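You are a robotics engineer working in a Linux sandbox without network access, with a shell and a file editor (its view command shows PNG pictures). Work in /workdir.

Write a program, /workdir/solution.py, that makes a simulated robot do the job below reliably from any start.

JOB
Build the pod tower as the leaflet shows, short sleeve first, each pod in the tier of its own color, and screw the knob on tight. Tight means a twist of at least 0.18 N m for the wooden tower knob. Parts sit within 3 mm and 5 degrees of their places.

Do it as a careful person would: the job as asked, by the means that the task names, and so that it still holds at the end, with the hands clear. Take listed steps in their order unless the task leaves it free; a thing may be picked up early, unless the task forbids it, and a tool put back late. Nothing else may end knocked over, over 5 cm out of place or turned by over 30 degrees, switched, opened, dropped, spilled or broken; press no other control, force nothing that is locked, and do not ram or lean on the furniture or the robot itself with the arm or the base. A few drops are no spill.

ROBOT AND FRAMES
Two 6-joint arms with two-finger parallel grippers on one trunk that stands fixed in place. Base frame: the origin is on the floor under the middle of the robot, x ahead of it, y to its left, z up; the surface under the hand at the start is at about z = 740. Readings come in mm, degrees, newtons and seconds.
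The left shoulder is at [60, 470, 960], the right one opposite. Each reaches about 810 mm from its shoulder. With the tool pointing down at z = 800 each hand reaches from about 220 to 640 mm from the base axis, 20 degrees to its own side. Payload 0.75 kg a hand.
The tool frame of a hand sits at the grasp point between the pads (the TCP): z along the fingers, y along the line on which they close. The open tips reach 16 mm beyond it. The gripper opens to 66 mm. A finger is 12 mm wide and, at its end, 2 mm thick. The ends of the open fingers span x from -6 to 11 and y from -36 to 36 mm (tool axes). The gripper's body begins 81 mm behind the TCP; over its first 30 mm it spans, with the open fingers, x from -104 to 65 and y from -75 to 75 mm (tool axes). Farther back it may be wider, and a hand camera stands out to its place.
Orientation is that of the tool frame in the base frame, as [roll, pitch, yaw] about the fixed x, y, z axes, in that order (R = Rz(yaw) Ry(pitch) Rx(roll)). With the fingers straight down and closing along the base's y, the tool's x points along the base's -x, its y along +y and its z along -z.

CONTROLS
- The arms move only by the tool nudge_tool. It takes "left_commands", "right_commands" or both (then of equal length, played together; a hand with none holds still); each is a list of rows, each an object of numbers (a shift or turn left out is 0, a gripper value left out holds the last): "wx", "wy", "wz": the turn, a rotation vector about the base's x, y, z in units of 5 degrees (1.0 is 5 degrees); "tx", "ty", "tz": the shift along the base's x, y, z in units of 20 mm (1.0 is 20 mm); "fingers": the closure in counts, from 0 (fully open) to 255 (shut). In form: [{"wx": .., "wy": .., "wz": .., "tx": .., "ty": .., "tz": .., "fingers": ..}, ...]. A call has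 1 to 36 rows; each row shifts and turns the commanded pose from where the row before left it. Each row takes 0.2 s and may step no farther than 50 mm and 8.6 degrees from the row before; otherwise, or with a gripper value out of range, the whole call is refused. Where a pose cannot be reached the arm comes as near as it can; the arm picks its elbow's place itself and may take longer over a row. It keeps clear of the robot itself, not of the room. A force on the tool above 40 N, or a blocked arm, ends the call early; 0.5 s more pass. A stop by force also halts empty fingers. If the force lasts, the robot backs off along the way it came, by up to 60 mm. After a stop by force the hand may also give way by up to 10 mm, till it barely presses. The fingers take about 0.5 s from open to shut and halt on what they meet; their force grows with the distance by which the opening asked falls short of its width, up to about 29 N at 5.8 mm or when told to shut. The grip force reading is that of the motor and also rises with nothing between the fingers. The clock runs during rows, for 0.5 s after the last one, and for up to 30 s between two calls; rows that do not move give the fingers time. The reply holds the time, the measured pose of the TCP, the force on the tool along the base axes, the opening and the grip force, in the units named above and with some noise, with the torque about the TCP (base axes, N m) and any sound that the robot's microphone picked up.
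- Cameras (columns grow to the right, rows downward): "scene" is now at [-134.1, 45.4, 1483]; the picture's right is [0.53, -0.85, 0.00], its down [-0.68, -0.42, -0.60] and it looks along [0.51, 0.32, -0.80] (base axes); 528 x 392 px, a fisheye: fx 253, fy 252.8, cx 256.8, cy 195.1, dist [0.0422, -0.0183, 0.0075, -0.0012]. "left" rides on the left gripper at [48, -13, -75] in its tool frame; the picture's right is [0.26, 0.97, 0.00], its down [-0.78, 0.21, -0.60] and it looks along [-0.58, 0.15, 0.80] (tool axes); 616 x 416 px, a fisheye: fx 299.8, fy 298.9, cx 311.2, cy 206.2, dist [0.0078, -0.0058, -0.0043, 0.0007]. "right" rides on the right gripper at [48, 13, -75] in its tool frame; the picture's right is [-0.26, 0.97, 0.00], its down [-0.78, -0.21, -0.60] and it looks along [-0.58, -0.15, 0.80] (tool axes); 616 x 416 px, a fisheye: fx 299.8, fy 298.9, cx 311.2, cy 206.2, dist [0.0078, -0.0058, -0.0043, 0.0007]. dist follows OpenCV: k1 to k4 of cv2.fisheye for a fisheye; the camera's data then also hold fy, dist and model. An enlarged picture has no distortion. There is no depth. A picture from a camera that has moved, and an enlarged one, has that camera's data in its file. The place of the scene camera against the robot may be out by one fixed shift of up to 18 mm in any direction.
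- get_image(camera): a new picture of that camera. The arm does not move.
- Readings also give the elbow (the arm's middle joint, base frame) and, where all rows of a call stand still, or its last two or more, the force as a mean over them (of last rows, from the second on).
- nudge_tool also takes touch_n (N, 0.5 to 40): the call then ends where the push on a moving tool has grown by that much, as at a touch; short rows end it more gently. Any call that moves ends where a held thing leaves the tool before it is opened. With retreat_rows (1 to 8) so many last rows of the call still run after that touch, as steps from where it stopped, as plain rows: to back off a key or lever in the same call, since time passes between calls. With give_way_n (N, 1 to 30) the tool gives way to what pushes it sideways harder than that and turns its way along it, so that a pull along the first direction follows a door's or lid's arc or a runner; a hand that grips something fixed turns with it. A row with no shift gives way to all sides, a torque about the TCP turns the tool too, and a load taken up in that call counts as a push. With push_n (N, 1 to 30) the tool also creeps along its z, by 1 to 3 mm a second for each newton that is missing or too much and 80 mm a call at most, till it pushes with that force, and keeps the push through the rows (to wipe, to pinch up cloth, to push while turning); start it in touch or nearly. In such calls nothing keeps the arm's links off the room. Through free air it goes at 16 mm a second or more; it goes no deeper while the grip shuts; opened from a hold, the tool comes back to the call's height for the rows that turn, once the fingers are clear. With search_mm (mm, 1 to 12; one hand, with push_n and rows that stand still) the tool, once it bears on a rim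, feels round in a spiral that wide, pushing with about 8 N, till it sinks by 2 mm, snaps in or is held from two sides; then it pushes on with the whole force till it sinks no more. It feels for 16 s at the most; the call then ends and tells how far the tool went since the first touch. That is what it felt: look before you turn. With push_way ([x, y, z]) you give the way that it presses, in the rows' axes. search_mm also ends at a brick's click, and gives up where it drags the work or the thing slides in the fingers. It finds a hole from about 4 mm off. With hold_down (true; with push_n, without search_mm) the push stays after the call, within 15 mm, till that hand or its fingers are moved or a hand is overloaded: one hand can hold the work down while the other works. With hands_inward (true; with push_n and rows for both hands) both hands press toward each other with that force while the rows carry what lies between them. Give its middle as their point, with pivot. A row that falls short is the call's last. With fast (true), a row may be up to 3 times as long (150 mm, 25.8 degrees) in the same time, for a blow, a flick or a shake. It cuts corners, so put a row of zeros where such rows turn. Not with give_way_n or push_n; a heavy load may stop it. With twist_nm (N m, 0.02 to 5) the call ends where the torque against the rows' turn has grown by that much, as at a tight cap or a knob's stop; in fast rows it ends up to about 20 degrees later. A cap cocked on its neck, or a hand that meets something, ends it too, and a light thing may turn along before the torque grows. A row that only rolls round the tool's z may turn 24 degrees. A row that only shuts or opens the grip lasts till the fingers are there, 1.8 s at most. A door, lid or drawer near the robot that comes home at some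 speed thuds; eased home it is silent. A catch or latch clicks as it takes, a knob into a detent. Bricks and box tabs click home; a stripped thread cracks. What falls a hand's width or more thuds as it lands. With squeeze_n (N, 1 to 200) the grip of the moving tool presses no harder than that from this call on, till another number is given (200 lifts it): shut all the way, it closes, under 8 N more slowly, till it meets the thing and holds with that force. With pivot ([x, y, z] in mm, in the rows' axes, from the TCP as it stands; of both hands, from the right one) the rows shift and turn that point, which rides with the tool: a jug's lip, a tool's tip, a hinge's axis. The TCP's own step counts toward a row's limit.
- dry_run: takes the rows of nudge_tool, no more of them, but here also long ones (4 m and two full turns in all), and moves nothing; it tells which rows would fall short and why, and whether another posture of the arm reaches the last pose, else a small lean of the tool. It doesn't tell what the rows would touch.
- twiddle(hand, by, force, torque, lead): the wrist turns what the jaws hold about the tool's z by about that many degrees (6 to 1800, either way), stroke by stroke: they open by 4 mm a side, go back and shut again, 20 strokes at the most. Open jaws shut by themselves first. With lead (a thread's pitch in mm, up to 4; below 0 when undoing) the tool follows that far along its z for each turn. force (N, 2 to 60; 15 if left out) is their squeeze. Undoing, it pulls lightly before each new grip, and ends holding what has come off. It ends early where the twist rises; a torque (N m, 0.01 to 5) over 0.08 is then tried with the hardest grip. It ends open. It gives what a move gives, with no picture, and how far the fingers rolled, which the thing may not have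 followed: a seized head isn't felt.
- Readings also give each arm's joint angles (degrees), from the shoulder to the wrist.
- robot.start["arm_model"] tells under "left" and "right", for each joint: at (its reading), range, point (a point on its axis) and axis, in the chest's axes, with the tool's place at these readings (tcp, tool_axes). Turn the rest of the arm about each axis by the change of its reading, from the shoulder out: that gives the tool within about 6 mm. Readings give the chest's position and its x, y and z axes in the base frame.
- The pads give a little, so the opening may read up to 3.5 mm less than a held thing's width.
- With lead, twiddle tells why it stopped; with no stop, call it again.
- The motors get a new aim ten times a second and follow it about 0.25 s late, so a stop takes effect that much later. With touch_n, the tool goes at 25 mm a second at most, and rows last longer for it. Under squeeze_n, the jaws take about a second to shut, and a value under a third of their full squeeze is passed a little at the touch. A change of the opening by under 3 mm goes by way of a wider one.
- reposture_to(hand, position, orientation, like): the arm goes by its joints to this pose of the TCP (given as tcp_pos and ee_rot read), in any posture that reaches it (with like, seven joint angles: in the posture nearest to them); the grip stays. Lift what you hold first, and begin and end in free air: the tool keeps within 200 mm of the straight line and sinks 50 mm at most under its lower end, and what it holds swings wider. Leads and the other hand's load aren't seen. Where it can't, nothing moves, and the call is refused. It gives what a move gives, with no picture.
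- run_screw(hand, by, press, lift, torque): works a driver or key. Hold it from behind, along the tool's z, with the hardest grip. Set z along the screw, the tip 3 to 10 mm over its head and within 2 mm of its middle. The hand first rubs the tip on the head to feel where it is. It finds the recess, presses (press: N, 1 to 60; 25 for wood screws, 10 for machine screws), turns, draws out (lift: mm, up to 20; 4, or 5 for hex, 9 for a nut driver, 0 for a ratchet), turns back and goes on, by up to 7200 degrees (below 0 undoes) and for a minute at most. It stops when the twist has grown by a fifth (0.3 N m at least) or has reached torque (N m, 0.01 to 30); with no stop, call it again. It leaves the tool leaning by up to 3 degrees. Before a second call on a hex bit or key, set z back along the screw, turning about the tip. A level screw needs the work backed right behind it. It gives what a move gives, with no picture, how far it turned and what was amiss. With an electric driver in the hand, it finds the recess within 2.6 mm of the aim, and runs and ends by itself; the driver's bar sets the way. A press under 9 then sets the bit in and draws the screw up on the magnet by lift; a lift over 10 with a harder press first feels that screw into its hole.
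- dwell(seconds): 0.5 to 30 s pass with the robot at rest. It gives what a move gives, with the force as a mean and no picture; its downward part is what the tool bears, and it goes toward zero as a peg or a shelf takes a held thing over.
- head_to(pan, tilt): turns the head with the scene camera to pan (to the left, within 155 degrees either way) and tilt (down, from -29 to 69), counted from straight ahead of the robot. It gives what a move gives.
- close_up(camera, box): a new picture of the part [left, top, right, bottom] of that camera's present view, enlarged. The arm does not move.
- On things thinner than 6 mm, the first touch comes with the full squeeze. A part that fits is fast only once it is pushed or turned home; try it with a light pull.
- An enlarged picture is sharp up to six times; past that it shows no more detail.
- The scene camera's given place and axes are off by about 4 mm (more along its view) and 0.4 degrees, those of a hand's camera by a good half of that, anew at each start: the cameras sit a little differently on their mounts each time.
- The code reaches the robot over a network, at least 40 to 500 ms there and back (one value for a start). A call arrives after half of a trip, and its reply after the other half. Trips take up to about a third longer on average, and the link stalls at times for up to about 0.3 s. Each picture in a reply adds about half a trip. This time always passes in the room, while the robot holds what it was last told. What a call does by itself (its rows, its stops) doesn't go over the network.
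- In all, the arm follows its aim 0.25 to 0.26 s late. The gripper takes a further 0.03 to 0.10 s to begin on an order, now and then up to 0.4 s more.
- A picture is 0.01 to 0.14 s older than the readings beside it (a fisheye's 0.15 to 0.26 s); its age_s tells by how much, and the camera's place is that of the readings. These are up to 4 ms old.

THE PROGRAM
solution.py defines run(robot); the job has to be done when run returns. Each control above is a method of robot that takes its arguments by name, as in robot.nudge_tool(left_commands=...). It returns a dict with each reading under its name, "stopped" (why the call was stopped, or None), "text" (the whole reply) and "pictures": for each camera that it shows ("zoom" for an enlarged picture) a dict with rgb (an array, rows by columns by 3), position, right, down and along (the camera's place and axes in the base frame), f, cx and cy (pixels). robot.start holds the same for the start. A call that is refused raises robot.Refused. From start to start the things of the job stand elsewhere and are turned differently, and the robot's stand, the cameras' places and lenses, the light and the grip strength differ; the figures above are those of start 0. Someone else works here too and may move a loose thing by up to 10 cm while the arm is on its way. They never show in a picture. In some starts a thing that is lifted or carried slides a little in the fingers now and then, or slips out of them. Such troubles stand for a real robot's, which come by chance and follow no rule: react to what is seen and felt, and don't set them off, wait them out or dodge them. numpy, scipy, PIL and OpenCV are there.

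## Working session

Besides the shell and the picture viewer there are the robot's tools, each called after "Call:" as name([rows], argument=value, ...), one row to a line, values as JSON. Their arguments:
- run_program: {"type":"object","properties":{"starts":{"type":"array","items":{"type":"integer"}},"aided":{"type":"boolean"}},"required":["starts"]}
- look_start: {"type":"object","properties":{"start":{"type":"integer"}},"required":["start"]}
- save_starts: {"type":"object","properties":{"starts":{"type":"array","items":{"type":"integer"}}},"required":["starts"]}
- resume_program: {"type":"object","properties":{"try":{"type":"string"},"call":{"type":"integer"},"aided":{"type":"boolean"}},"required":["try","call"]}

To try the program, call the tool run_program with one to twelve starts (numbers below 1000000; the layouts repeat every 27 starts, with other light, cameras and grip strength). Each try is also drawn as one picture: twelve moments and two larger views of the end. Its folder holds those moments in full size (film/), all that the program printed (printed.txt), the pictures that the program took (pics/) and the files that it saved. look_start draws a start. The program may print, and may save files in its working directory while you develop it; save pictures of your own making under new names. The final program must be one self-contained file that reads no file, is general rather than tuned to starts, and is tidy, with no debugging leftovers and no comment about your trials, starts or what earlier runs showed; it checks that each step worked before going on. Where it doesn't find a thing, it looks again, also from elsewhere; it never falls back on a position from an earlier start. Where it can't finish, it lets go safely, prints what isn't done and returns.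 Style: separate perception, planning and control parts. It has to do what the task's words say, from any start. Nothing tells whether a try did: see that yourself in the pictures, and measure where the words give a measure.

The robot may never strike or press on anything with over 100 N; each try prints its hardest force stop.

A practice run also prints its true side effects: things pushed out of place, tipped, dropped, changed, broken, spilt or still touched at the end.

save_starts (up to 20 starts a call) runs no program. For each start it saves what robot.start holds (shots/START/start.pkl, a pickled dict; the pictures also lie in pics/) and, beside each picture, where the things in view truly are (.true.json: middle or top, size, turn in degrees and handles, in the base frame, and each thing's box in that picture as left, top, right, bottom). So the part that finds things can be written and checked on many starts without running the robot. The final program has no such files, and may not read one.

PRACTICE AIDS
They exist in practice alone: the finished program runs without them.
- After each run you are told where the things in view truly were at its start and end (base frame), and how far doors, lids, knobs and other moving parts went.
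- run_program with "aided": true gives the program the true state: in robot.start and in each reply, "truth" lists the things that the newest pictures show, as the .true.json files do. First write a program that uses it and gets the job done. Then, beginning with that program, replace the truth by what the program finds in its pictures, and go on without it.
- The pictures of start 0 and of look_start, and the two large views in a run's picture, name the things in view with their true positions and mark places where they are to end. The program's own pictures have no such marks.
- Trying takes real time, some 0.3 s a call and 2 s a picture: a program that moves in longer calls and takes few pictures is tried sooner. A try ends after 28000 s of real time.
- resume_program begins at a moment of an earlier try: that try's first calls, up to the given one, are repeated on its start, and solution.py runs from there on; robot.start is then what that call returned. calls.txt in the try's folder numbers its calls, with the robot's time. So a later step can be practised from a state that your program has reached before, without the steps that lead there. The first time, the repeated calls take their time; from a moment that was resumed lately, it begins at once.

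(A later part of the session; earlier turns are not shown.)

```bash
cd /workdir; grep -n "def find_stray" -A95 dev/src/*.py | cut -d- -f3- | head -160; cat /tmp/s4.py; cat /tmp/s3.py
```

```text
dev/src/35_find.py:132:def find_stray(views, kind, places):
    """The best match for a part that lies in any way, and on whatever, near one of the places."""
    shape, options = SHAPES[kind], []
    steps = np.arange(-4, 5) * (8 if shape.square else 3.5)
    shifts = lattice(steps, steps, steps[1:-1] / (1 + shape.square))
    for place, axes in itertools.product(places, attitudes(shape)):
        part = Part(kind, Pose(place - shape.height / 2 * axes[:, 2], axes))
        merits = sum(view.merits([part], shifts, 4.0 if shape.square else 2.0) for view in views)
        merits[part.corners[:, 2].min() + shifts[:, 2] < TABLE - 6] = 0
        options.append((merits.max(), part.moved(Pose(shifts[merits.argmax()]))))
    matches = []
    for _, part in sorted(options, key=lambda option: -option[0])[:12]:
        for reaches in ((6.0, 4.0, 3.0), (3.0, 2.0, 1.5)):
            part = part.moved(fit(views, [part], Pose(part.middle), (4, 4, 4, 10, 10, 10), reaches)[0])
        shares = [refit(view, part, (2, 2, 2, 2, 2, 2))[1] for view in views if view.share_in_sight(part) > 0.35]
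        matches.append((part, sum(shares) / max(len(shares), 2)))
    return max(matches, key=lambda match: match[1])


def overlap(a, b):
    """Whether two resting parts would take up the same room."""
    sizes = [0.7 * p.shape.radius if p.shape.square else min(p.shape.radius, p.shape.height / 2) for p in (a, b)]
    return norm((a.middle - b.middle)[:2]) < 0.9 * sum(sizes) + 8 * (a.shape.paint == b.shape.paint)


def bare_table(view):
    """Which pixels of a mosaic show the bare table top."""
    middle = np.s_[250:550:4, 300:-300:4]
    tint = np.median(view.tint[middle].reshape(-1, 2), axis=0)
    bare = (norm(blurred(view.tint, 1.5) - tint) < 0.13) & (view.light > np.median(view.light[middle]) - 0.9)
    bare = opened(bare, 2).astype(np.uint8)
    _, patches, stats, _ = cv2.connectedComponentsWithStats(bare)
    return patches == 1 + stats[1:, cv2.CC_STAT_AREA].argmax(), bare > 0


def table_top(view):
    """The cells of the map that lie on the table."""
    outline = cv2.convexHull(cv2.findNonZero(bare_table(view)[0].astype(np.uint8)))
    top = cv2.fillConvexPoly(np.zeros(view.light.shape, np.float32), outline, 1)
    return sample(top, view.camera.project(level_points(CELL))) > 0.5


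def clutter_heights(view, parts, table):
    """How high, at the most, things that are no part of the job stand on each cell of the table."""
    strange = opened(~bare_table(view)[1] & ~view.covered_by(parts, 6), 5)
    strange = cv2.morphologyEx(strange, cv2.MORPH_CLOSE, disc(5))
    hidden = np.maximum(strange, view.covered_by(parts, 6))
    standing = table & (sample(strange, view.camera.project(level_points(CELL))) > 0.5)
    heights = np.zeros(table.shape, np.float32)
    for height in range(20, 300, 20):
        heights[standing] = height
        standing &= sample(hidden, view.camera.project(level_points(CELL, TABLE + height))) > 0.5
    return heights
exec(open('/workdir/dev/dl.py').read())
for f in sorted(glob.glob('/workdir/runs/0[34]*/stray_*')):
    run=f.split('/')[-2]
    if run in('042_start205','042_start151') and f!=sorted(glob.glob('/workdir/runs/%s/stray_*'%run))[0]: continue
    try: a,r,t=ld(f)
    except Exception as e: continue
    part=r[0]; D.truth=t
    if run=='042_start205': part=part.at(Pose([303.2,71.4,749.9],rz(2.2)@ry(-8.4)))
    if run=='042_start205':
        for reaches in ((6.0, 4.0, 3.0), (3.0, 2.0, 1.5)): part = part.moved(fit(a[0], [part], Pose(part.middle), (4, 4, 4, 10, 10, 10), reaches)[0])
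    out=[]
    for v in a[0]:
        mo,s=fit([v],[part],Pose(part.middle),(2,)*6); out.append('e%.2f p%.2f s%.2f'%(s,v.painted(part.moved(mo))[0],v.share_in_sight(part)))
    print(run,a[1],'%.2f'%r[1],cmp(part)[:24],' | '.join(out))
exec(open('/workdir/dev/dl.py').read())
run,n,px=sys.argv[1],int(sys.argv[2]),np.array(list(map(int,sys.argv[3:5])))
st=state(run,n); w=st['world']
f=sorted(glob.glob('/workdir/runs/%s/stray_*'%run))[0]; a,r,t=ld(f); D.truth=st['truth']
P=perches(w,st['scene'],px,SHAPES['red tier']); t0=time.time()
part,m=find_stray(a[0],'red tier',P); print(run,m,show(part),cmp(part),time.time()-t0)
w=w.found(part); w=replace(w,clutter=clutter_heights(View(st['scene']),w.parts,w.table)); pl=Planner(w,st['models'],1)
print('perched',w.perched(part),'direct',show(pl.transfer([part],tower_seats(w))))
for way in (plan_nearing,plan_moving_out,plan_making_room): print(way.__name__,show(way(pl,part,present_site(w))))
```

```bash
cd /workdir; cat dev/src/30_edges.py; sed -n 1,131p dev/src/35_find.py; time python /tmp/s4.py
```

```text
# ======================================================================================
# Perception: laying the parts' shapes over the edges and colours in a picture
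# ======================================================================================

# Range of hue and least saturation of each paint, in the plane of log(red / green), log(blue / green).
PAINTS = {"red": (-22, 25, 0.4), "green": (175, 245, 0.28), "brass": (-105, -64, 0.3), "wood": (-68, -30, 0.2),
          "steel": (80, 175, 0.0)}
GLARE = 245  # polished metal may mirror a lamp, and then shows no colour
WHITE = np.array([0.03, -0.1], np.float32)


def sample(image, pixels):
    """The image's values at an array of pixel positions with two leading axes."""
    pixels = np.clip(pixels, -1e4, 1e4).astype(np.float32)
    return cv2.remap(image, pixels[..., 0], pixels[..., 1], cv2.INTER_LINEAR, borderMode=cv2.BORDER_REPLICATE)


def blurred(image, sigma):
    return cv2.GaussianBlur(image.astype(np.float32), (0, 0), sigma)


def disc(radius):
    return cv2.getStructuringElement(cv2.MORPH_ELLIPSE, (2 * int(radius) + 1,) * 2)


def opened(mask, radius):
    """The mask, as ones and zeros, without its specks and slivers."""
    return cv2.morphologyEx(mask.astype(np.float32), cv2.MORPH_OPEN, disc(radius))


def nudge(frame, step):
    """The motion that shifts and turns by the six values of step, in and about the frame."""
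    return frame @ Pose(step[:3], turn(step[3:])) @ frame.inv()


class Sight:
    """What a camera can see past the things that are in its way."""

    def __init__(self, camera, screens=()):
        self.camera, self.screens = camera, list(screens)

    def behind(self, things):
        """The same sight with more things in the way."""
        sight = copy.copy(self)
        sight.screens = self.screens + list(things)
        return sight

    def covered_by(self, parts, margin=0):
        """Which pixels the parts cover."""
        cover = np.zeros(self.camera.size[::-1], np.uint8)
        for part in parts:
            for solid in part.shape.solids:
                pixels = self.camera.project(part.pose.to_world(solid.corners))
                cv2.fillConvexPoly(cover, cv2.convexHull(np.clip(pixels, -1e4, 1e4).round().astype(np.int32)), 1)
        return cv2.dilate(cover, disc(margin)) > 0

    def unhidden(self, points, part, fellows=()):
        """Which of the part's points are in the picture and not behind a fellow or a screen."""
        camera, eye = self.camera, self.camera.pose.p
        seen = camera.shows(camera.project(points), 3) & (camera.pose.to_local(points)[:, 2] > 15)
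        for other in [*fellows, *self.screens]:
            sizes = [np.hypot(p.shape.radius, p.shape.height / 2) / norm(p.middle - eye) for p in (part, other)]
            apart = np.radians(angle_between(part.middle - eye, other.middle - eye))
            if other is not part and seen.any() and apart < np.arcsin(np.minimum(sizes, 1)).sum():
                seen[seen] = ~other.hides(points[seen], eye, -0.4 if other in fellows else 0.6)
        return seen

    def edges(self, parts):
        """Visible edge points of the parts, their pixels, the normals there and the pixels per mm."""
        camera, eye = self.camera, self.camera.pose.p
        found = []
        for part in parts:
            points, tangents = part.shape.edges(part.pose.to_local(eye))
            points, tangents = part.pose.to_world(points), tangents @ part.pose.R.T
            found.append(np.c_[points, tangents][self.unhidden(points, part, parts)])
        points, tangents = np.split(np.concatenate(found), 2, axis=1)
        pixels = camera.project(points)
        normals = unit(camera.project(points + 0.2 * tangents) - pixels) @ [[0, 1], [-1, 0]]
        across = unit(np.cross(tangents, points - eye))
        scale = abs(((camera.project(points + 0.2 * across) - pixels) * normals).sum(1)) / 0.2
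        return points, pixels, normals, scale

    def share_in_sight(self, part):
        """The share of the part's edges that nothing else hides."""
        points = part.pose.to_world(part.shape.edges(part.pose.to_local(self.camera.pose.p))[0])
        return self.unhidden(points, part).mean()


class View(Sight):
    """A picture, prepared for finding edges and colours."""

    def __init__(self, camera, screens=()):
        super().__init__(camera, screens)
        self.image = blurred(np.log(camera.rgb + np.float32(20)), 0.8)
        smooth = np.log(blurred(camera.rgb, 1.2) + 4)
        self.tint = smooth[..., ::2] - smooth[..., 1:2] - WHITE
        self.light = smooth.mean(2)
        self._maps = {}

    def paint(self, name):
        """Where the picture shows that paint."""
        if name not in self._maps:
            hue, saturation = np.degrees(np.arctan2(self.tint[..., 1], self.tint[..., 0])), norm(self.tint)
            light = self.light - np.percentile(self.light[::4, ::4], 60)
            low, high, least = PAINTS.get(name, (0, 0, 0))
            plain = {"dark": light < -0.35, "pale": (light > -0.35) & (saturation < 0.3),
                     "steel": (light < 0.25) & (saturation < 0.15), "brass": self.camera.rgb[..., 0] > GLARE,
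                     "speck": cv2.morphologyEx(light, cv2.MORPH_BLACKHAT, np.ones((25, 25))) > 0.3,
                     "glint": cv2.morphologyEx(light, cv2.MORPH_TOPHAT, np.ones((25, 25))) > 0.3}
            shows = ((hue - low) % 360 < high - low) & (saturation > least) | plain.get(name, False)
            self._maps[name] = shows.astype(np.float32)
        return self._maps[name]

    def differs(self, earlier):
        """Where the picture has changed since an earlier one of the same camera."""
        return norm(blurred(self.image - earlier.image, 1.5)) > 0.2

    def nearest_edges(self, pixels, normals, reach):
        """Offset along each normal of the likeliest edge within reach pixels, and its clearness, 0 to 1."""
        steps = np.linspace(-1, 1, 25)
        lines = pixels[:, None] + (reach[:, None] * steps)[..., None] * normals[:, None]
        along = (normals @ [[0, 1], [-1, 0]])[:, None]
        rise = sum(sample(self.image, lines + k * along + normals[:, None])
                   - sample(self.image, lines + k * along - normals[:, None]) for k in (-1.5, 0, 1.5)) / 3
        strength = norm(rise)
        peak = (strength[:, 1:-1] >= strength[:, :-2]) & (strength[:, 1:-1] >= strength[:, 2:])
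        merit = peak * np.sqrt(strength[:, 1:-1]) * np.exp(-steps[1:-1] ** 2)
        rows, best = np.arange(len(pixels)), merit.argmax(1) + 1
        low, top, high = (strength[rows, best + k] for k in (-1, 0, 1))
        fine = np.clip(0.5 * (high - low) / (2 * top - low - high + 1e-9), -0.5, 0.5)
        offset = (steps[best] + fine / 12) * reach
        agreement, grain = self._grain((pixels + offset[:, None] * normals)[None], normals, 1.0)
        aligned = np.clip(4 * agreement[0] / (grain[0] + 1e-6) - 2, 0, 1)
        return offset, peak.any(1) * aligned * np.clip((top - 0.02) / 0.06, 0, 1)

    def _grain(self, pixels, normals, blur):
        """How strongly the picture is edged across each normal, and in whatever direction."""
        blur = 1.4 ** max(round(np.log(blur) / np.log(1.4)), -2)
        if blur not in self._maps:
            gx, gy = (cv2.Sobel(self.image, -1, 1 - k, k) / 4 for k in (0, 1))
            tensor = np.stack([(gx * gx - gy * gy).sum(2), 2 * (gx * gy).sum(2)], -1)
            self._maps[blur] = blurred(tensor / np.sqrt(norm(tensor) + 1e-6)[..., None], blur) * (1 + blur / 2)
        doubled = np.stack([normals[..., 0] ** 2 - normals[..., 1] ** 2, 2 * normals[..., 0] * normals[..., 1]], -1)
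        tensor = sample(self._maps[blur], pixels)
        return np.maximum((tensor * doubled).sum(-1), 0), norm(tensor)

    def painted(self, part, shifts=np.zeros((1, 3))):
        """The share of the part's paints that shows where it should, after each of the shifts.

        The ends of a lying part may be in deep shade, so only its main paint counts.
        """
        share, eye = np.ones(len(shifts)), self.camera.pose.p
        for paint in [part.shape.paint] if 30 < part.pose.lean < 150 else part.shape.spots:
            points = part.pose.to_world(part.shape.spots[paint])
            points = points[self.unhidden(points, part) & ~part.hides(points + 3 * unit(eye - points), eye, 0.5)]
            if len(points) > 3:
                share *= sample(self.paint(paint), self.camera.project(points + shifts[:, None])).mean(1)
        return share

    def merits(self, parts, shifts, blur):
        """How well the parts match the picture after each of the shifts; blur is in mm."""
        points, _, normals, scale = self.edges(parts)
        if len(points) < 20:
            return np.zeros(len(shifts))
        edged = (self._grain(self.camera.project(points + some[:, None]), normals, blur * np.median(scale))[0]
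                 for some in np.array_split(shifts, len(shifts) // 200 + 1))
        sums = np.concatenate([(values / (values + 0.12)).sum(1) for values in edged])
        return sums / (len(points) + 10) * (0.4 + 0.6 * self.painted(parts[-1], shifts))


def best_motion(views, parts, turns, shifts, blur):
    """The one of the turns, followed by one of the shifts, that matches the parts best with the pictures."""
    merits = np.array([sum(view.merits([part.moved(motion) for part in parts], shifts, blur) for view in views)
                       for motion in turns])
    row, column = np.unravel_index(merits.argmax(), merits.shape)
    return turns[row].shifted(shifts[column])


def fit(views, parts, frame, spread, reaches=(3.0, 2.0, 1.2, 0.8)):
    """The motion, of about that spread in the frame, that lays the parts on the pictures' edges.

    Also gives the share of the visible edge points that were found.
    """
    step, spread = np.zeros(6), np.asarray(spread, float)
    for reach in reaches:
        motion, rows = nudge(frame, step), []
        probes = [nudge(frame, step + 0.01 * e) @ motion.inv() for e in np.eye(6)]
        for view in views:
            points, pixels, normals, scale = view.edges([part.moved(motion) for part in parts])
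            if len(points):
                offset, clear = view.nearest_edges(pixels, normals, reach * scale + 1.5)
                slopes = [((view.camera.project(p.to_world(points)) - pixels) * normals).sum(1) / 0.01 for p in probes]
                rows.append(np.c_[np.stack([offset, *slopes], 1) / (0.15 * scale + 0.3)[:, None], clear])
        if sum(map(len, rows)) < 12:
            return Pose(), 0.0
        rows, change = np.concatenate(rows), np.zeros(6)
        offset, slopes, clear = rows[:, 0], rows[:, 1:7], rows[:, 7]
        for width in (3 * reach, 2 * reach, 1.5 * reach, 1.5 * reach):
            weight = clear / (1 + ((offset - slopes @ change) / width) ** 2) ** 2 / 2.5 ** 2
            change = np.linalg.solve(slopes.T @ (slopes * weight[:, None]) + np.diag(spread ** -2),
                                     slopes.T @ (weight * offset) - step / spread ** 2)
        step = step + change
    return nudge(frame, step), float(np.mean(clear * (abs(offset - slopes @ change) < 2.5)))

# ======================================================================================
# Perception: finding the parts, the table and whatever else stands on it
# ======================================================================================

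NEAR, FAR, WIDE = 150.0, 900.0, 750.0  # the stretch of the table's level that is mapped
CELL = 2.5
ON_TABLE = (4, 4, 0.01, 0.01, 0.01, 5)  # spread of a resting part's pose
SURE_MATCH, GOOD_MATCH, FAIR_MATCH = 0.7, 0.55, 0.45  # enough to be sure of a part, to find it, and to know it again


def level_points(cell, z=TABLE):
    """A grid over the mapped stretch: rows run from far to near, columns from left to right."""
    x, y = np.meshgrid(np.arange(FAR, NEAR, -cell), np.arange(WIDE, -WIDE, -cell), indexing="ij")
    return np.stack([x, y, np.full_like(x, z)], -1)


def cell_of(points):
    """Column and row in the maps, not rounded."""
    return (np.array([WIDE, FAR]) - np.asarray(points)[..., 1::-1]) / CELL


def footprint(points):
    """The cells of the map under the points' convex hull."""
    cells = np.zeros((int((FAR - NEAR) / CELL), int(2 * WIDE / CELL)), np.uint8)
    return cv2.fillConvexPoly(cells, cv2.convexHull((cell_of(points) * 16).round().astype(np.int32)), 1, shift=4) > 0


def distance_to(cells):
    """The distance from each cell of the map to the nearest of those cells."""
    steps = cv2.distanceTransform((~cells).astype(np.uint8), cv2.DIST_L2, 5)
    return np.maximum(CELL * np.minimum(steps, cells.size) - 0.5, 0)


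def look_up(cells, points):
    """A map's values under the points."""
    column, row = np.clip(cell_of(points).round().astype(int), 0, np.array(cells.shape[1::-1]) - 1).T
    return cells[row, column]


def flat_shifts(reach, step):
    steps = np.arange(-(reach // step), reach // step + 1) * step
    return lattice(steps, steps, [0])


def mosaic(cameras):
    """One camera that looks straight down, with 1 mm pixels on the table, made of pictures from one place."""
    size, eye = (int(FAR - NEAR), int(2 * WIDE)), cameras[0].pose.p
    rgb, best = np.zeros((*size, 3), np.uint8), np.full(size, -np.inf, np.float32)
    for camera in cameras:
        pixels = cv2.resize(camera.project(level_points(5.0) + [-2, -2, 0]).astype(np.float32), size[::-1])
        inside = np.minimum(pixels, np.float32(camera.size - 1) - pixels).min(-1)
        worth = np.where(inside > 0, inside + np.float32(camera.focal[0]), inside)
        rgb[worth > best] = sample(camera.rgb, pixels)[worth > best]
        best = np.maximum(best, worth)
    return Camera({"rgb": rgb, "position": eye, "right": [0, -1, 0], "down": [-1, 0, 0], "along": [0, 0, -1],
                   "f": eye[2] - TABLE, "cx": WIDE - eye[1], "cy": FAR - eye[0]})


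def likely_places(view, shape, region, upset):
    """Places on the table where the shape's paint shows and nothing known accounts for it."""
    points = level_points(2 * CELL, TABLE + min(shape.height * 0.7, 12 if shape.square else 40))
    pixels, bare = view.camera.project(points), ~view.covered_by(view.screens, 3)
    cover = sample(view.paint(shape.paint) * bare, pixels)
    if shape.paint == "steel":
        glints = sample(view.paint("glint") * bare, pixels) * upset[::2, ::2]
        cover = np.maximum(cover * sample(view.paint("speck"), pixels), glints)
    cover *= view.camera.shows(pixels) * region[::2, ::2]
    size = shape.radius / (2 * CELL)
    cover = blurred(cover, 0.6 * size) - blurred(cover, 1.8 * size)
    peaks = (cover >= cv2.dilate(cover, disc(size))) & (cover > 0.1)
    return points[peaks][np.argsort(-cover[peaks])][:24, :2]


def refit(view, part, spread=ON_TABLE):
    """The part laid exactly on the picture, and how well it matches there, 0 to 1."""
    motion, share = fit([view], [part], Pose(part.middle), spread)
    part = part.moved(motion)
    return part, share * min(1.0, 0.3 + view.painted(part)[0]) * min(1.0, 0.5 + view.share_in_sight(part))


def yaws_about(place, angles):
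    return [nudge(Pose(place), [0, 0, 0, 0, 0, angle]) for angle in angles]


def match_near(view, kind, place, rest, spread=ON_TABLE):
    """The best match for a part that rests in the given way near the place."""
    part = Part(kind, rest.shifted([*place, TABLE]))
    shifts = flat_shifts(18 + 0.4 * part.shape.height * (not part.shape.square), 3)
    if part.shape.square:
        sets = [range(0, 90, 5)]
    else:
        sets = [range(0, 360, 16), range(8, 360, 16)] if 5 < rest.lean < 175 else [[0]]
    motions = [best_motion([view], [part], yaws_about(part.middle, angles), shifts, 2.0) for angles in sets]
    return max((refit(view, part.moved(motion), spread) for motion in motions), key=lambda match: match[1])


def find_parts(view, wanted, region, upset=False, spread=ON_TABLE, witnesses=()):
    """Looks in a region of the table for upright parts of the wanted kinds, and in its upset cells for fallen ones.

    Other cameras may bear witness where two matches vie with each other.
    """
    found, upset = [], region & upset
    for _, kinds in itertools.groupby(SHAPES, lambda k: (SHAPES[k].paint, SHAPES[k].square)):
        missing = [kind for kind in kinds for _ in range(wanted.count(kind))]
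        if not missing:
            continue
        rest_of_view = view.behind(found)
        matches = [match_near(rest_of_view, kind, place, rest, spread)
                   for place in likely_places(rest_of_view, SHAPES[missing[0]], region, upset)
                   for kind in sorted(set(missing))
                   for rest in (SHAPES[kind].rests() if look_up(upset, place) else [Pose()])]
        ranks = {part: match for part, match in matches if match > GOOD_MATCH}
        for witness in map(View, witnesses):
            for part in ranks:
                ranks[part] += 2 * witness.merits([part], flat_shifts(3, 1), 1.0).max() / len(witnesses)
        for part in sorted(ranks, key=ranks.get, reverse=True):
            if part.kind in missing and not any(overlap(part, other) for other in found):
                missing.remove(part.kind)
                found.append(part)
    return found


def attitudes(shape):
    """Axes of a part in all ways of lying that look different, some 20 degrees apart."""
    for lean in range(0, 61, 12) if shape.square else range(0, 91 if shape.two_way else 181, 18):
        for azimuth in np.linspace(0, 360, int(18 * np.sin(np.radians(lean))) + 1, endpoint=False):
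            for spin in range(0, 90, 12) if shape.square else [0]:
                yield rz(azimuth) @ ry(lean) @ rz(spin - azimuth)


032_start114 knob 0.42 err [ 5.  -1.1 -7.9] e0.81 p1.00 s0.82
032_start114 knob 0.05 err [ -52.  -265.1  -25. e0.10 p0.00 s0.86 | e0.17 p0.00 s0.89 | e0.17 p0.00 s0.96 | e0.07 p1.00 s0.19
032_start114 knob 0.12 err [-37.5 -54.5  39.1]  e0.22 p0.00 s1.00 | e0.23 p1.00 s0.38 | e0.28 p0.00 s0.45 | e0.06 p0.00 s1.00
032_start114 knob 0.13 err [-63.1 -40.6  78.9]  e0.39 p0.62 s1.00 | e0.27 p0.00 s1.00 | e0.12 p0.00 s1.00 | e0.09 p0.00 s1.00
032_start114 knob 0.11 err [-293.9  309.3  -16. e0.45 p0.00 s0.44 | e0.06 p0.00 s1.00 | e0.23 p0.56 s1.00 | e0.23 p0.00 s1.00
032_start114 knob 0.11 err [-49.5 -67.5 108.7]  e0.26 p0.00 s1.00 | e0.11 p0.00 s1.00 | e0.16 p0.00 s1.00 | e0.37 p0.34 s1.00
032_start114 knob 0.09 err [   3.6 -123.8   -3. e0.10 p1.00 s0.73 | e0.20 p1.00 s0.74 | e0.06 p1.00 s0.74 | e0.08 p1.00 s0.73
032_start114 knob 0.12 err [-291.5  304.7   -5. e0.38 p1.00 s0.61 | e0.06 p0.00 s1.00 | e0.06 p0.03 s1.00 | e0.07 p0.29 s1.00
032_start115 knob 0.72 err [ 1.1 -5.4 -1.2] lea e0.67 p0.75 s0.99 | e0.75 p0.75 s0.97 | e0.86 p0.39 s1.00 | e0.91 p0.96 s1.00
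032_start116 knob 0.83 err [-1.9 -0.9  1.1] lea e0.75 p0.83 s1.00 | e0.87 p1.00 s1.00 | e0.86 p0.95 s1.00 | e0.76 p0.92 s0.70
032_start116 red pod 0.05 err [147.5  -4.7  14.5]  e0.08 p0.15 s1.00 | e0.10 p0.00 s1.00 | e0.33 p0.00 s1.00 | e0.04 p0.00 s1.00
032_start116 red pod 0.25 err [-1.2 29.2 -1.4] lea e0.25 p0.05 s0.84 | e0.31 p0.06 s0.73 | e0.32 p1.00 s0.71 | e0.32 p0.00 s0.77
032_start116 red pod 0.15 err [14.5 29.6 -9.4] lea e0.29 p0.16 s0.66 | e0.22 p0.22 s0.95 | e0.30 p0.18 s0.63 | e0.28 p0.30 s0.52
032_start116 knob 0.87 err [-2.4 -0.3  0.1] e0.81 p0.96 s1.00 | e0.85 p1.00 s1.00 | e0.86 p1.00 s1.00 | e0.93 p0.88 s1.00
032_start117 green pod 0.80 err [-4.6  0.9  0.4] lea e0.88 p0.95 s1.00 | e0.98 p1.00 s0.56 | e0.91 p0.11 s1.00 | e0.93 p0.87 s1.00
032_start117 long sleeve 0.84 err [-2.1  2.9 -0.3] lea e0.86 p0.90 s0.86 | e0.88 p0.99 s0.92 | e0.91 p0.92 s0.84 | e0.87 p0.90 s0.95
032_start117 knob 0.21 err [-11.5  61.6 -15. ]  e0.22 p1.00 s0.57 | e0.66 p0.00 s0.63 | e0.25 p0.00 s0.67 | e0.26 p1.00 s0.65
032_start117 knob 0.40 err [-13.8  55.3 -17.6]  e0.23 p1.00 s0.60 | e0.73 p1.00 s0.61 | e0.26 p1.00 s0.49 | e0.00 p1.00 s0.00
032_start117 knob 0.31 err [-67.   57.3 -80.4]  e0.54 p1.00 s0.39 | e0.70 p1.00 s0.24 | e0.77 p1.00 s0.30 | e0.00 p1.00 s0.06
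032_start117 knob 0.24 err [-59.2 -22.1 -23.3]  e0.34 p1.00 s0.53 | e0.26 p1.00 s0.53 | e0.22 p1.00 s0.41 | e0.13 p1.00 s0.43
032_start118 red pod 0.05 err [110.3  73.6 -13.1]  e0.06 p0.00 s0.89 | e0.11 p0.00 s1.00 | e0.16 p0.00 s1.00 | e0.20 p0.00 s1.00
032_start118 red pod 0.08 err [199.8  63.7 -33.8]  e0.15 p0.00 s0.59 | e0.18 p0.00 s0.51 | e0.31 p0.00 s0.52 | e0.30 p0.00 s0.54
032_start118 red pod 0.04 err [ -13.6 -328.5  -32. e0.00 p0.00 s1.00 | e0.31 p0.00 s0.98 | e0.01 p0.00 s1.00 | e0.03 p0.00 s0.83
032_start118 red pod 0.06 err [ -48.7 -365.7  -20. e0.28 p0.00 s1.00 | e0.00 p1.00 s0.00 | e0.12 p0.00 s1.00 | e0.08 p0.00 s1.00
032_start119 green pod 0.79 err [-6.9 -1.8  0.7] lea e0.88 p0.95 s0.97 | e0.94 p1.00 s0.90 | e0.90 p0.94 s0.99 | e0.56 p1.00 s0.36
036_start129 red tier 0.89 err [-0.   1.8  0.1] yaw e0.88 p1.00 s0.96 | e0.87 p1.00 s0.95 | e0.97 p1.00 s0.85 | e0.89 p1.00 s0.47
036_start129 red tier 0.85 err [0.5 1.8 0.2] yaw -0 e0.84 p1.00 s0.96 | e0.90 p1.00 s0.92 | e0.88 p1.00 s0.92 | e0.89 p1.00 s0.84
039_start143 green tier 0.88 err [-3.4 -3.1 -0.2] yaw e0.94 p1.00 s0.97 | e0.90 p1.00 s0.74 | e0.89 p0.94 s0.54 | e0.86 p0.86 s0.92
039_start145 ferrule 0.25 err [229.1   8.5 826. ]  e0.36 p1.00 s0.68 | e0.21 p0.00 s0.63 | e0.28 p1.00 s0.67 | e0.20 p1.00 s0.16
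039_start145 ferrule 0.37 err [258.1   1.3 818.8]  e0.29 p1.00 s0.30 | e0.41 p1.00 s0.38 | e0.49 p1.00 s0.39 | e0.43 p1.00 s0.42
039_start145 ferrule 0.27 err [249.3  74.1 820. ]  e0.40 p0.00 s0.58 | e0.39 p1.00 s0.54 | e0.32 p1.00 s0.41 | e0.25 p1.00 s0.68
039_start145 ferrule 0.26 err [227.5   9.3 832.3]  e0.33 p1.00 s0.88 | e0.22 p0.00 s0.78 | e0.27 p1.00 s0.88 | e0.18 p0.00 s0.31
039_start145 ferrule 0.46 err [257.6   1.1 819. ]  e0.81 p1.00 s0.33 | e0.52 p1.00 s0.39 | e0.51 p1.00 s0.40 | e0.51 p1.00 s0.41
039_start145 ferrule 0.34 err [249.1  73.1 821. ]  e0.50 p0.00 s0.61 | e0.35 p1.00 s0.56 | e0.37 p1.00 s0.46 | e0.54 p1.00 s0.67
039_start145 ferrule 0.26 err [228.4   9.8 832.5]  e0.29 p1.00 s0.77 | e0.22 p0.00 s0.79 | e0.21 p1.00 s0.89 | e0.21 p1.00 s0.30
039_start145 ferrule 0.36 err [258.2   0.7 818.8]  e0.32 p1.00 s0.31 | e0.51 p1.00 s0.39 | e0.46 p1.00 s0.40 | e0.35 p1.00 s0.42
039_start145 ferrule 0.40 err [248.9  73.4 819.9]  e0.38 p0.00 s0.64 | e0.34 p1.00 s0.59 | e0.48 p1.00 s0.46 | e0.48 p1.00 s0.58
039_start145 ferrule 0.26 err [229.8  10.7 833.4]  e0.35 p1.00 s0.76 | e0.22 p0.00 s0.79 | e0.23 p1.00 s0.84 | e0.09 p0.00 s0.25
039_start145 ferrule 0.27 err [229.9  10.6 832.8]  e0.35 p1.00 s0.76 | e0.25 p0.00 s0.79 | e0.15 p1.00 s0.81 | e0.18 p0.00 s0.30
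039_start145 ferrule 0.42 err [252.5  71.7 820.6]  e0.46 p1.00 s0.55 | e0.48 p1.00 s0.50 | e0.48 p1.00 s0.38 | e0.49 p1.00 s0.42
039_start145 ferrule 0.24 err [228.5   9.7 832.2]  e0.29 p1.00 s0.72 | e0.23 p0.00 s0.78 | e0.24 p1.00 s0.79 | e0.06 p1.00 s0.25
039_start145 ferrule 0.26 err [258.4  -0.6 822.5]  e0.11 p1.00 s0.41 | e0.52 p1.00 s0.53 | e0.19 p1.00 s0.50 | e0.47 p1.00 s0.41
039_start145 ferrule 0.37 err [248.   63.6 820.1]  e0.32 p0.00 s0.44 | e0.49 p1.00 s0.46 | e0.60 p1.00 s0.41 | e0.61 p1.00 s0.40
039_start145 ferrule 0.42 err [238.7  10.6 820.6]  e0.74 p1.00 s0.51 | e0.58 p1.00 s0.39 | e0.30 p1.00 s0.45 | e0.00 p1.00 s0.00
039_start145 ferrule 0.27 err [259.3  -1.7 819.2]  e0.05 p1.00 s0.31 | e0.48 p1.00 s0.34 | e0.29 p1.00 s0.39 | e0.33 p1.00 s0.37
039_start145 ferrule 0.46 err [252.5  71.5 820.4]  e0.48 p1.00 s0.54 | e0.53 p1.00 s0.50 | e0.58 p1.00 s0.39 | e0.61 p1.00 s0.42
039_start145 ferrule 0.24 err [229.6  10.7 833.1]  e0.38 p1.00 s0.76 | e0.25 p0.00 s0.79 | e0.22 p1.00 s0.84 | e0.29 p0.00 s0.24
039_start145 ferrule 0.43 err [255.8   7.7 820.1]  e0.75 p1.00 s0.40 | e0.47 p1.00 s0.49 | e0.55 p1.00 s0.54 | e0.47 p1.00 s0.15
039_start145 ferrule 0.46 err [252.6  71.1 820.7]  e0.58 p1.00 s0.42 | e0.46 p1.00 s0.47 | e0.46 p1.00 s0.39 | e0.52 p1.00 s0.55
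039_start146 long sleeve 0.76 err [-5.9 -0.3  0.6] lea e0.74 p1.00 s1.00 | e0.90 p1.00 s1.00 | e0.70 p1.00 s1.00 | e0.94 p0.80 s1.00
039_start148 long sleeve 0.78 err [ 2.4 -0.  -0.9] lea e0.67 p1.00 s1.00 | e0.88 p1.00 s1.00 | e0.77 p1.00 s0.73 | e0.96 p1.00 s0.92
039_start148 long sleeve 0.73 err [ 0.5 -1.1 -0.7] lea e0.74 p1.00 s1.00 | e0.90 p1.00 s1.00 | e0.78 p1.00 s1.00 | e0.87 p1.00 s1.00
042_start150 green pod 0.65 err [1.3 3.4 1.4] lean 7 e0.66 p0.79 s1.00 | e0.69 p0.71 s1.00 | e0.59 p0.42 s1.00 | e0.81 p0.81 s1.00
042_start150 red tier 0.90 err [ 2.3  3.8 -0.3] yaw e0.92 p1.00 s0.97 | e0.89 p1.00 s0.81 | e0.89 p1.00 s0.99 | e0.91 p1.00 s0.92
042_start150 red tier 0.92 err [1.8 2.7 0.6] yaw 0. e0.86 p1.00 s0.98 | e0.97 p1.00 s0.96 | e0.86 p1.00 s0.33 | e0.92 p1.00 s0.85
042_start151 red tier 0.19 err [-37.3  -5.6  71.2]  e0.34 p1.00 s1.00 | e0.22 p0.58 s0.58 | e0.21 p0.40 s0.67 | e0.13 p0.34 s0.85
042_start205 red tier 0.30 err [ 4.4 -2.7  0.8] yaw e0.91 p1.00 s1.00 | e0.89 p0.00 s1.00 | e0.85 p0.18 s0.89 | e0.86 p0.24 s0.80
042_start208 short sleeve 0.82 err [-5.9 -0.1  0.8] lea e0.80 p1.00 s1.00 | e0.69 p1.00 s1.00 | e0.86 p1.00 s1.00 | e0.94 p1.00 s1.00
real	0m23.595s
user	0m23.070s
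sys	0m0.351s
```

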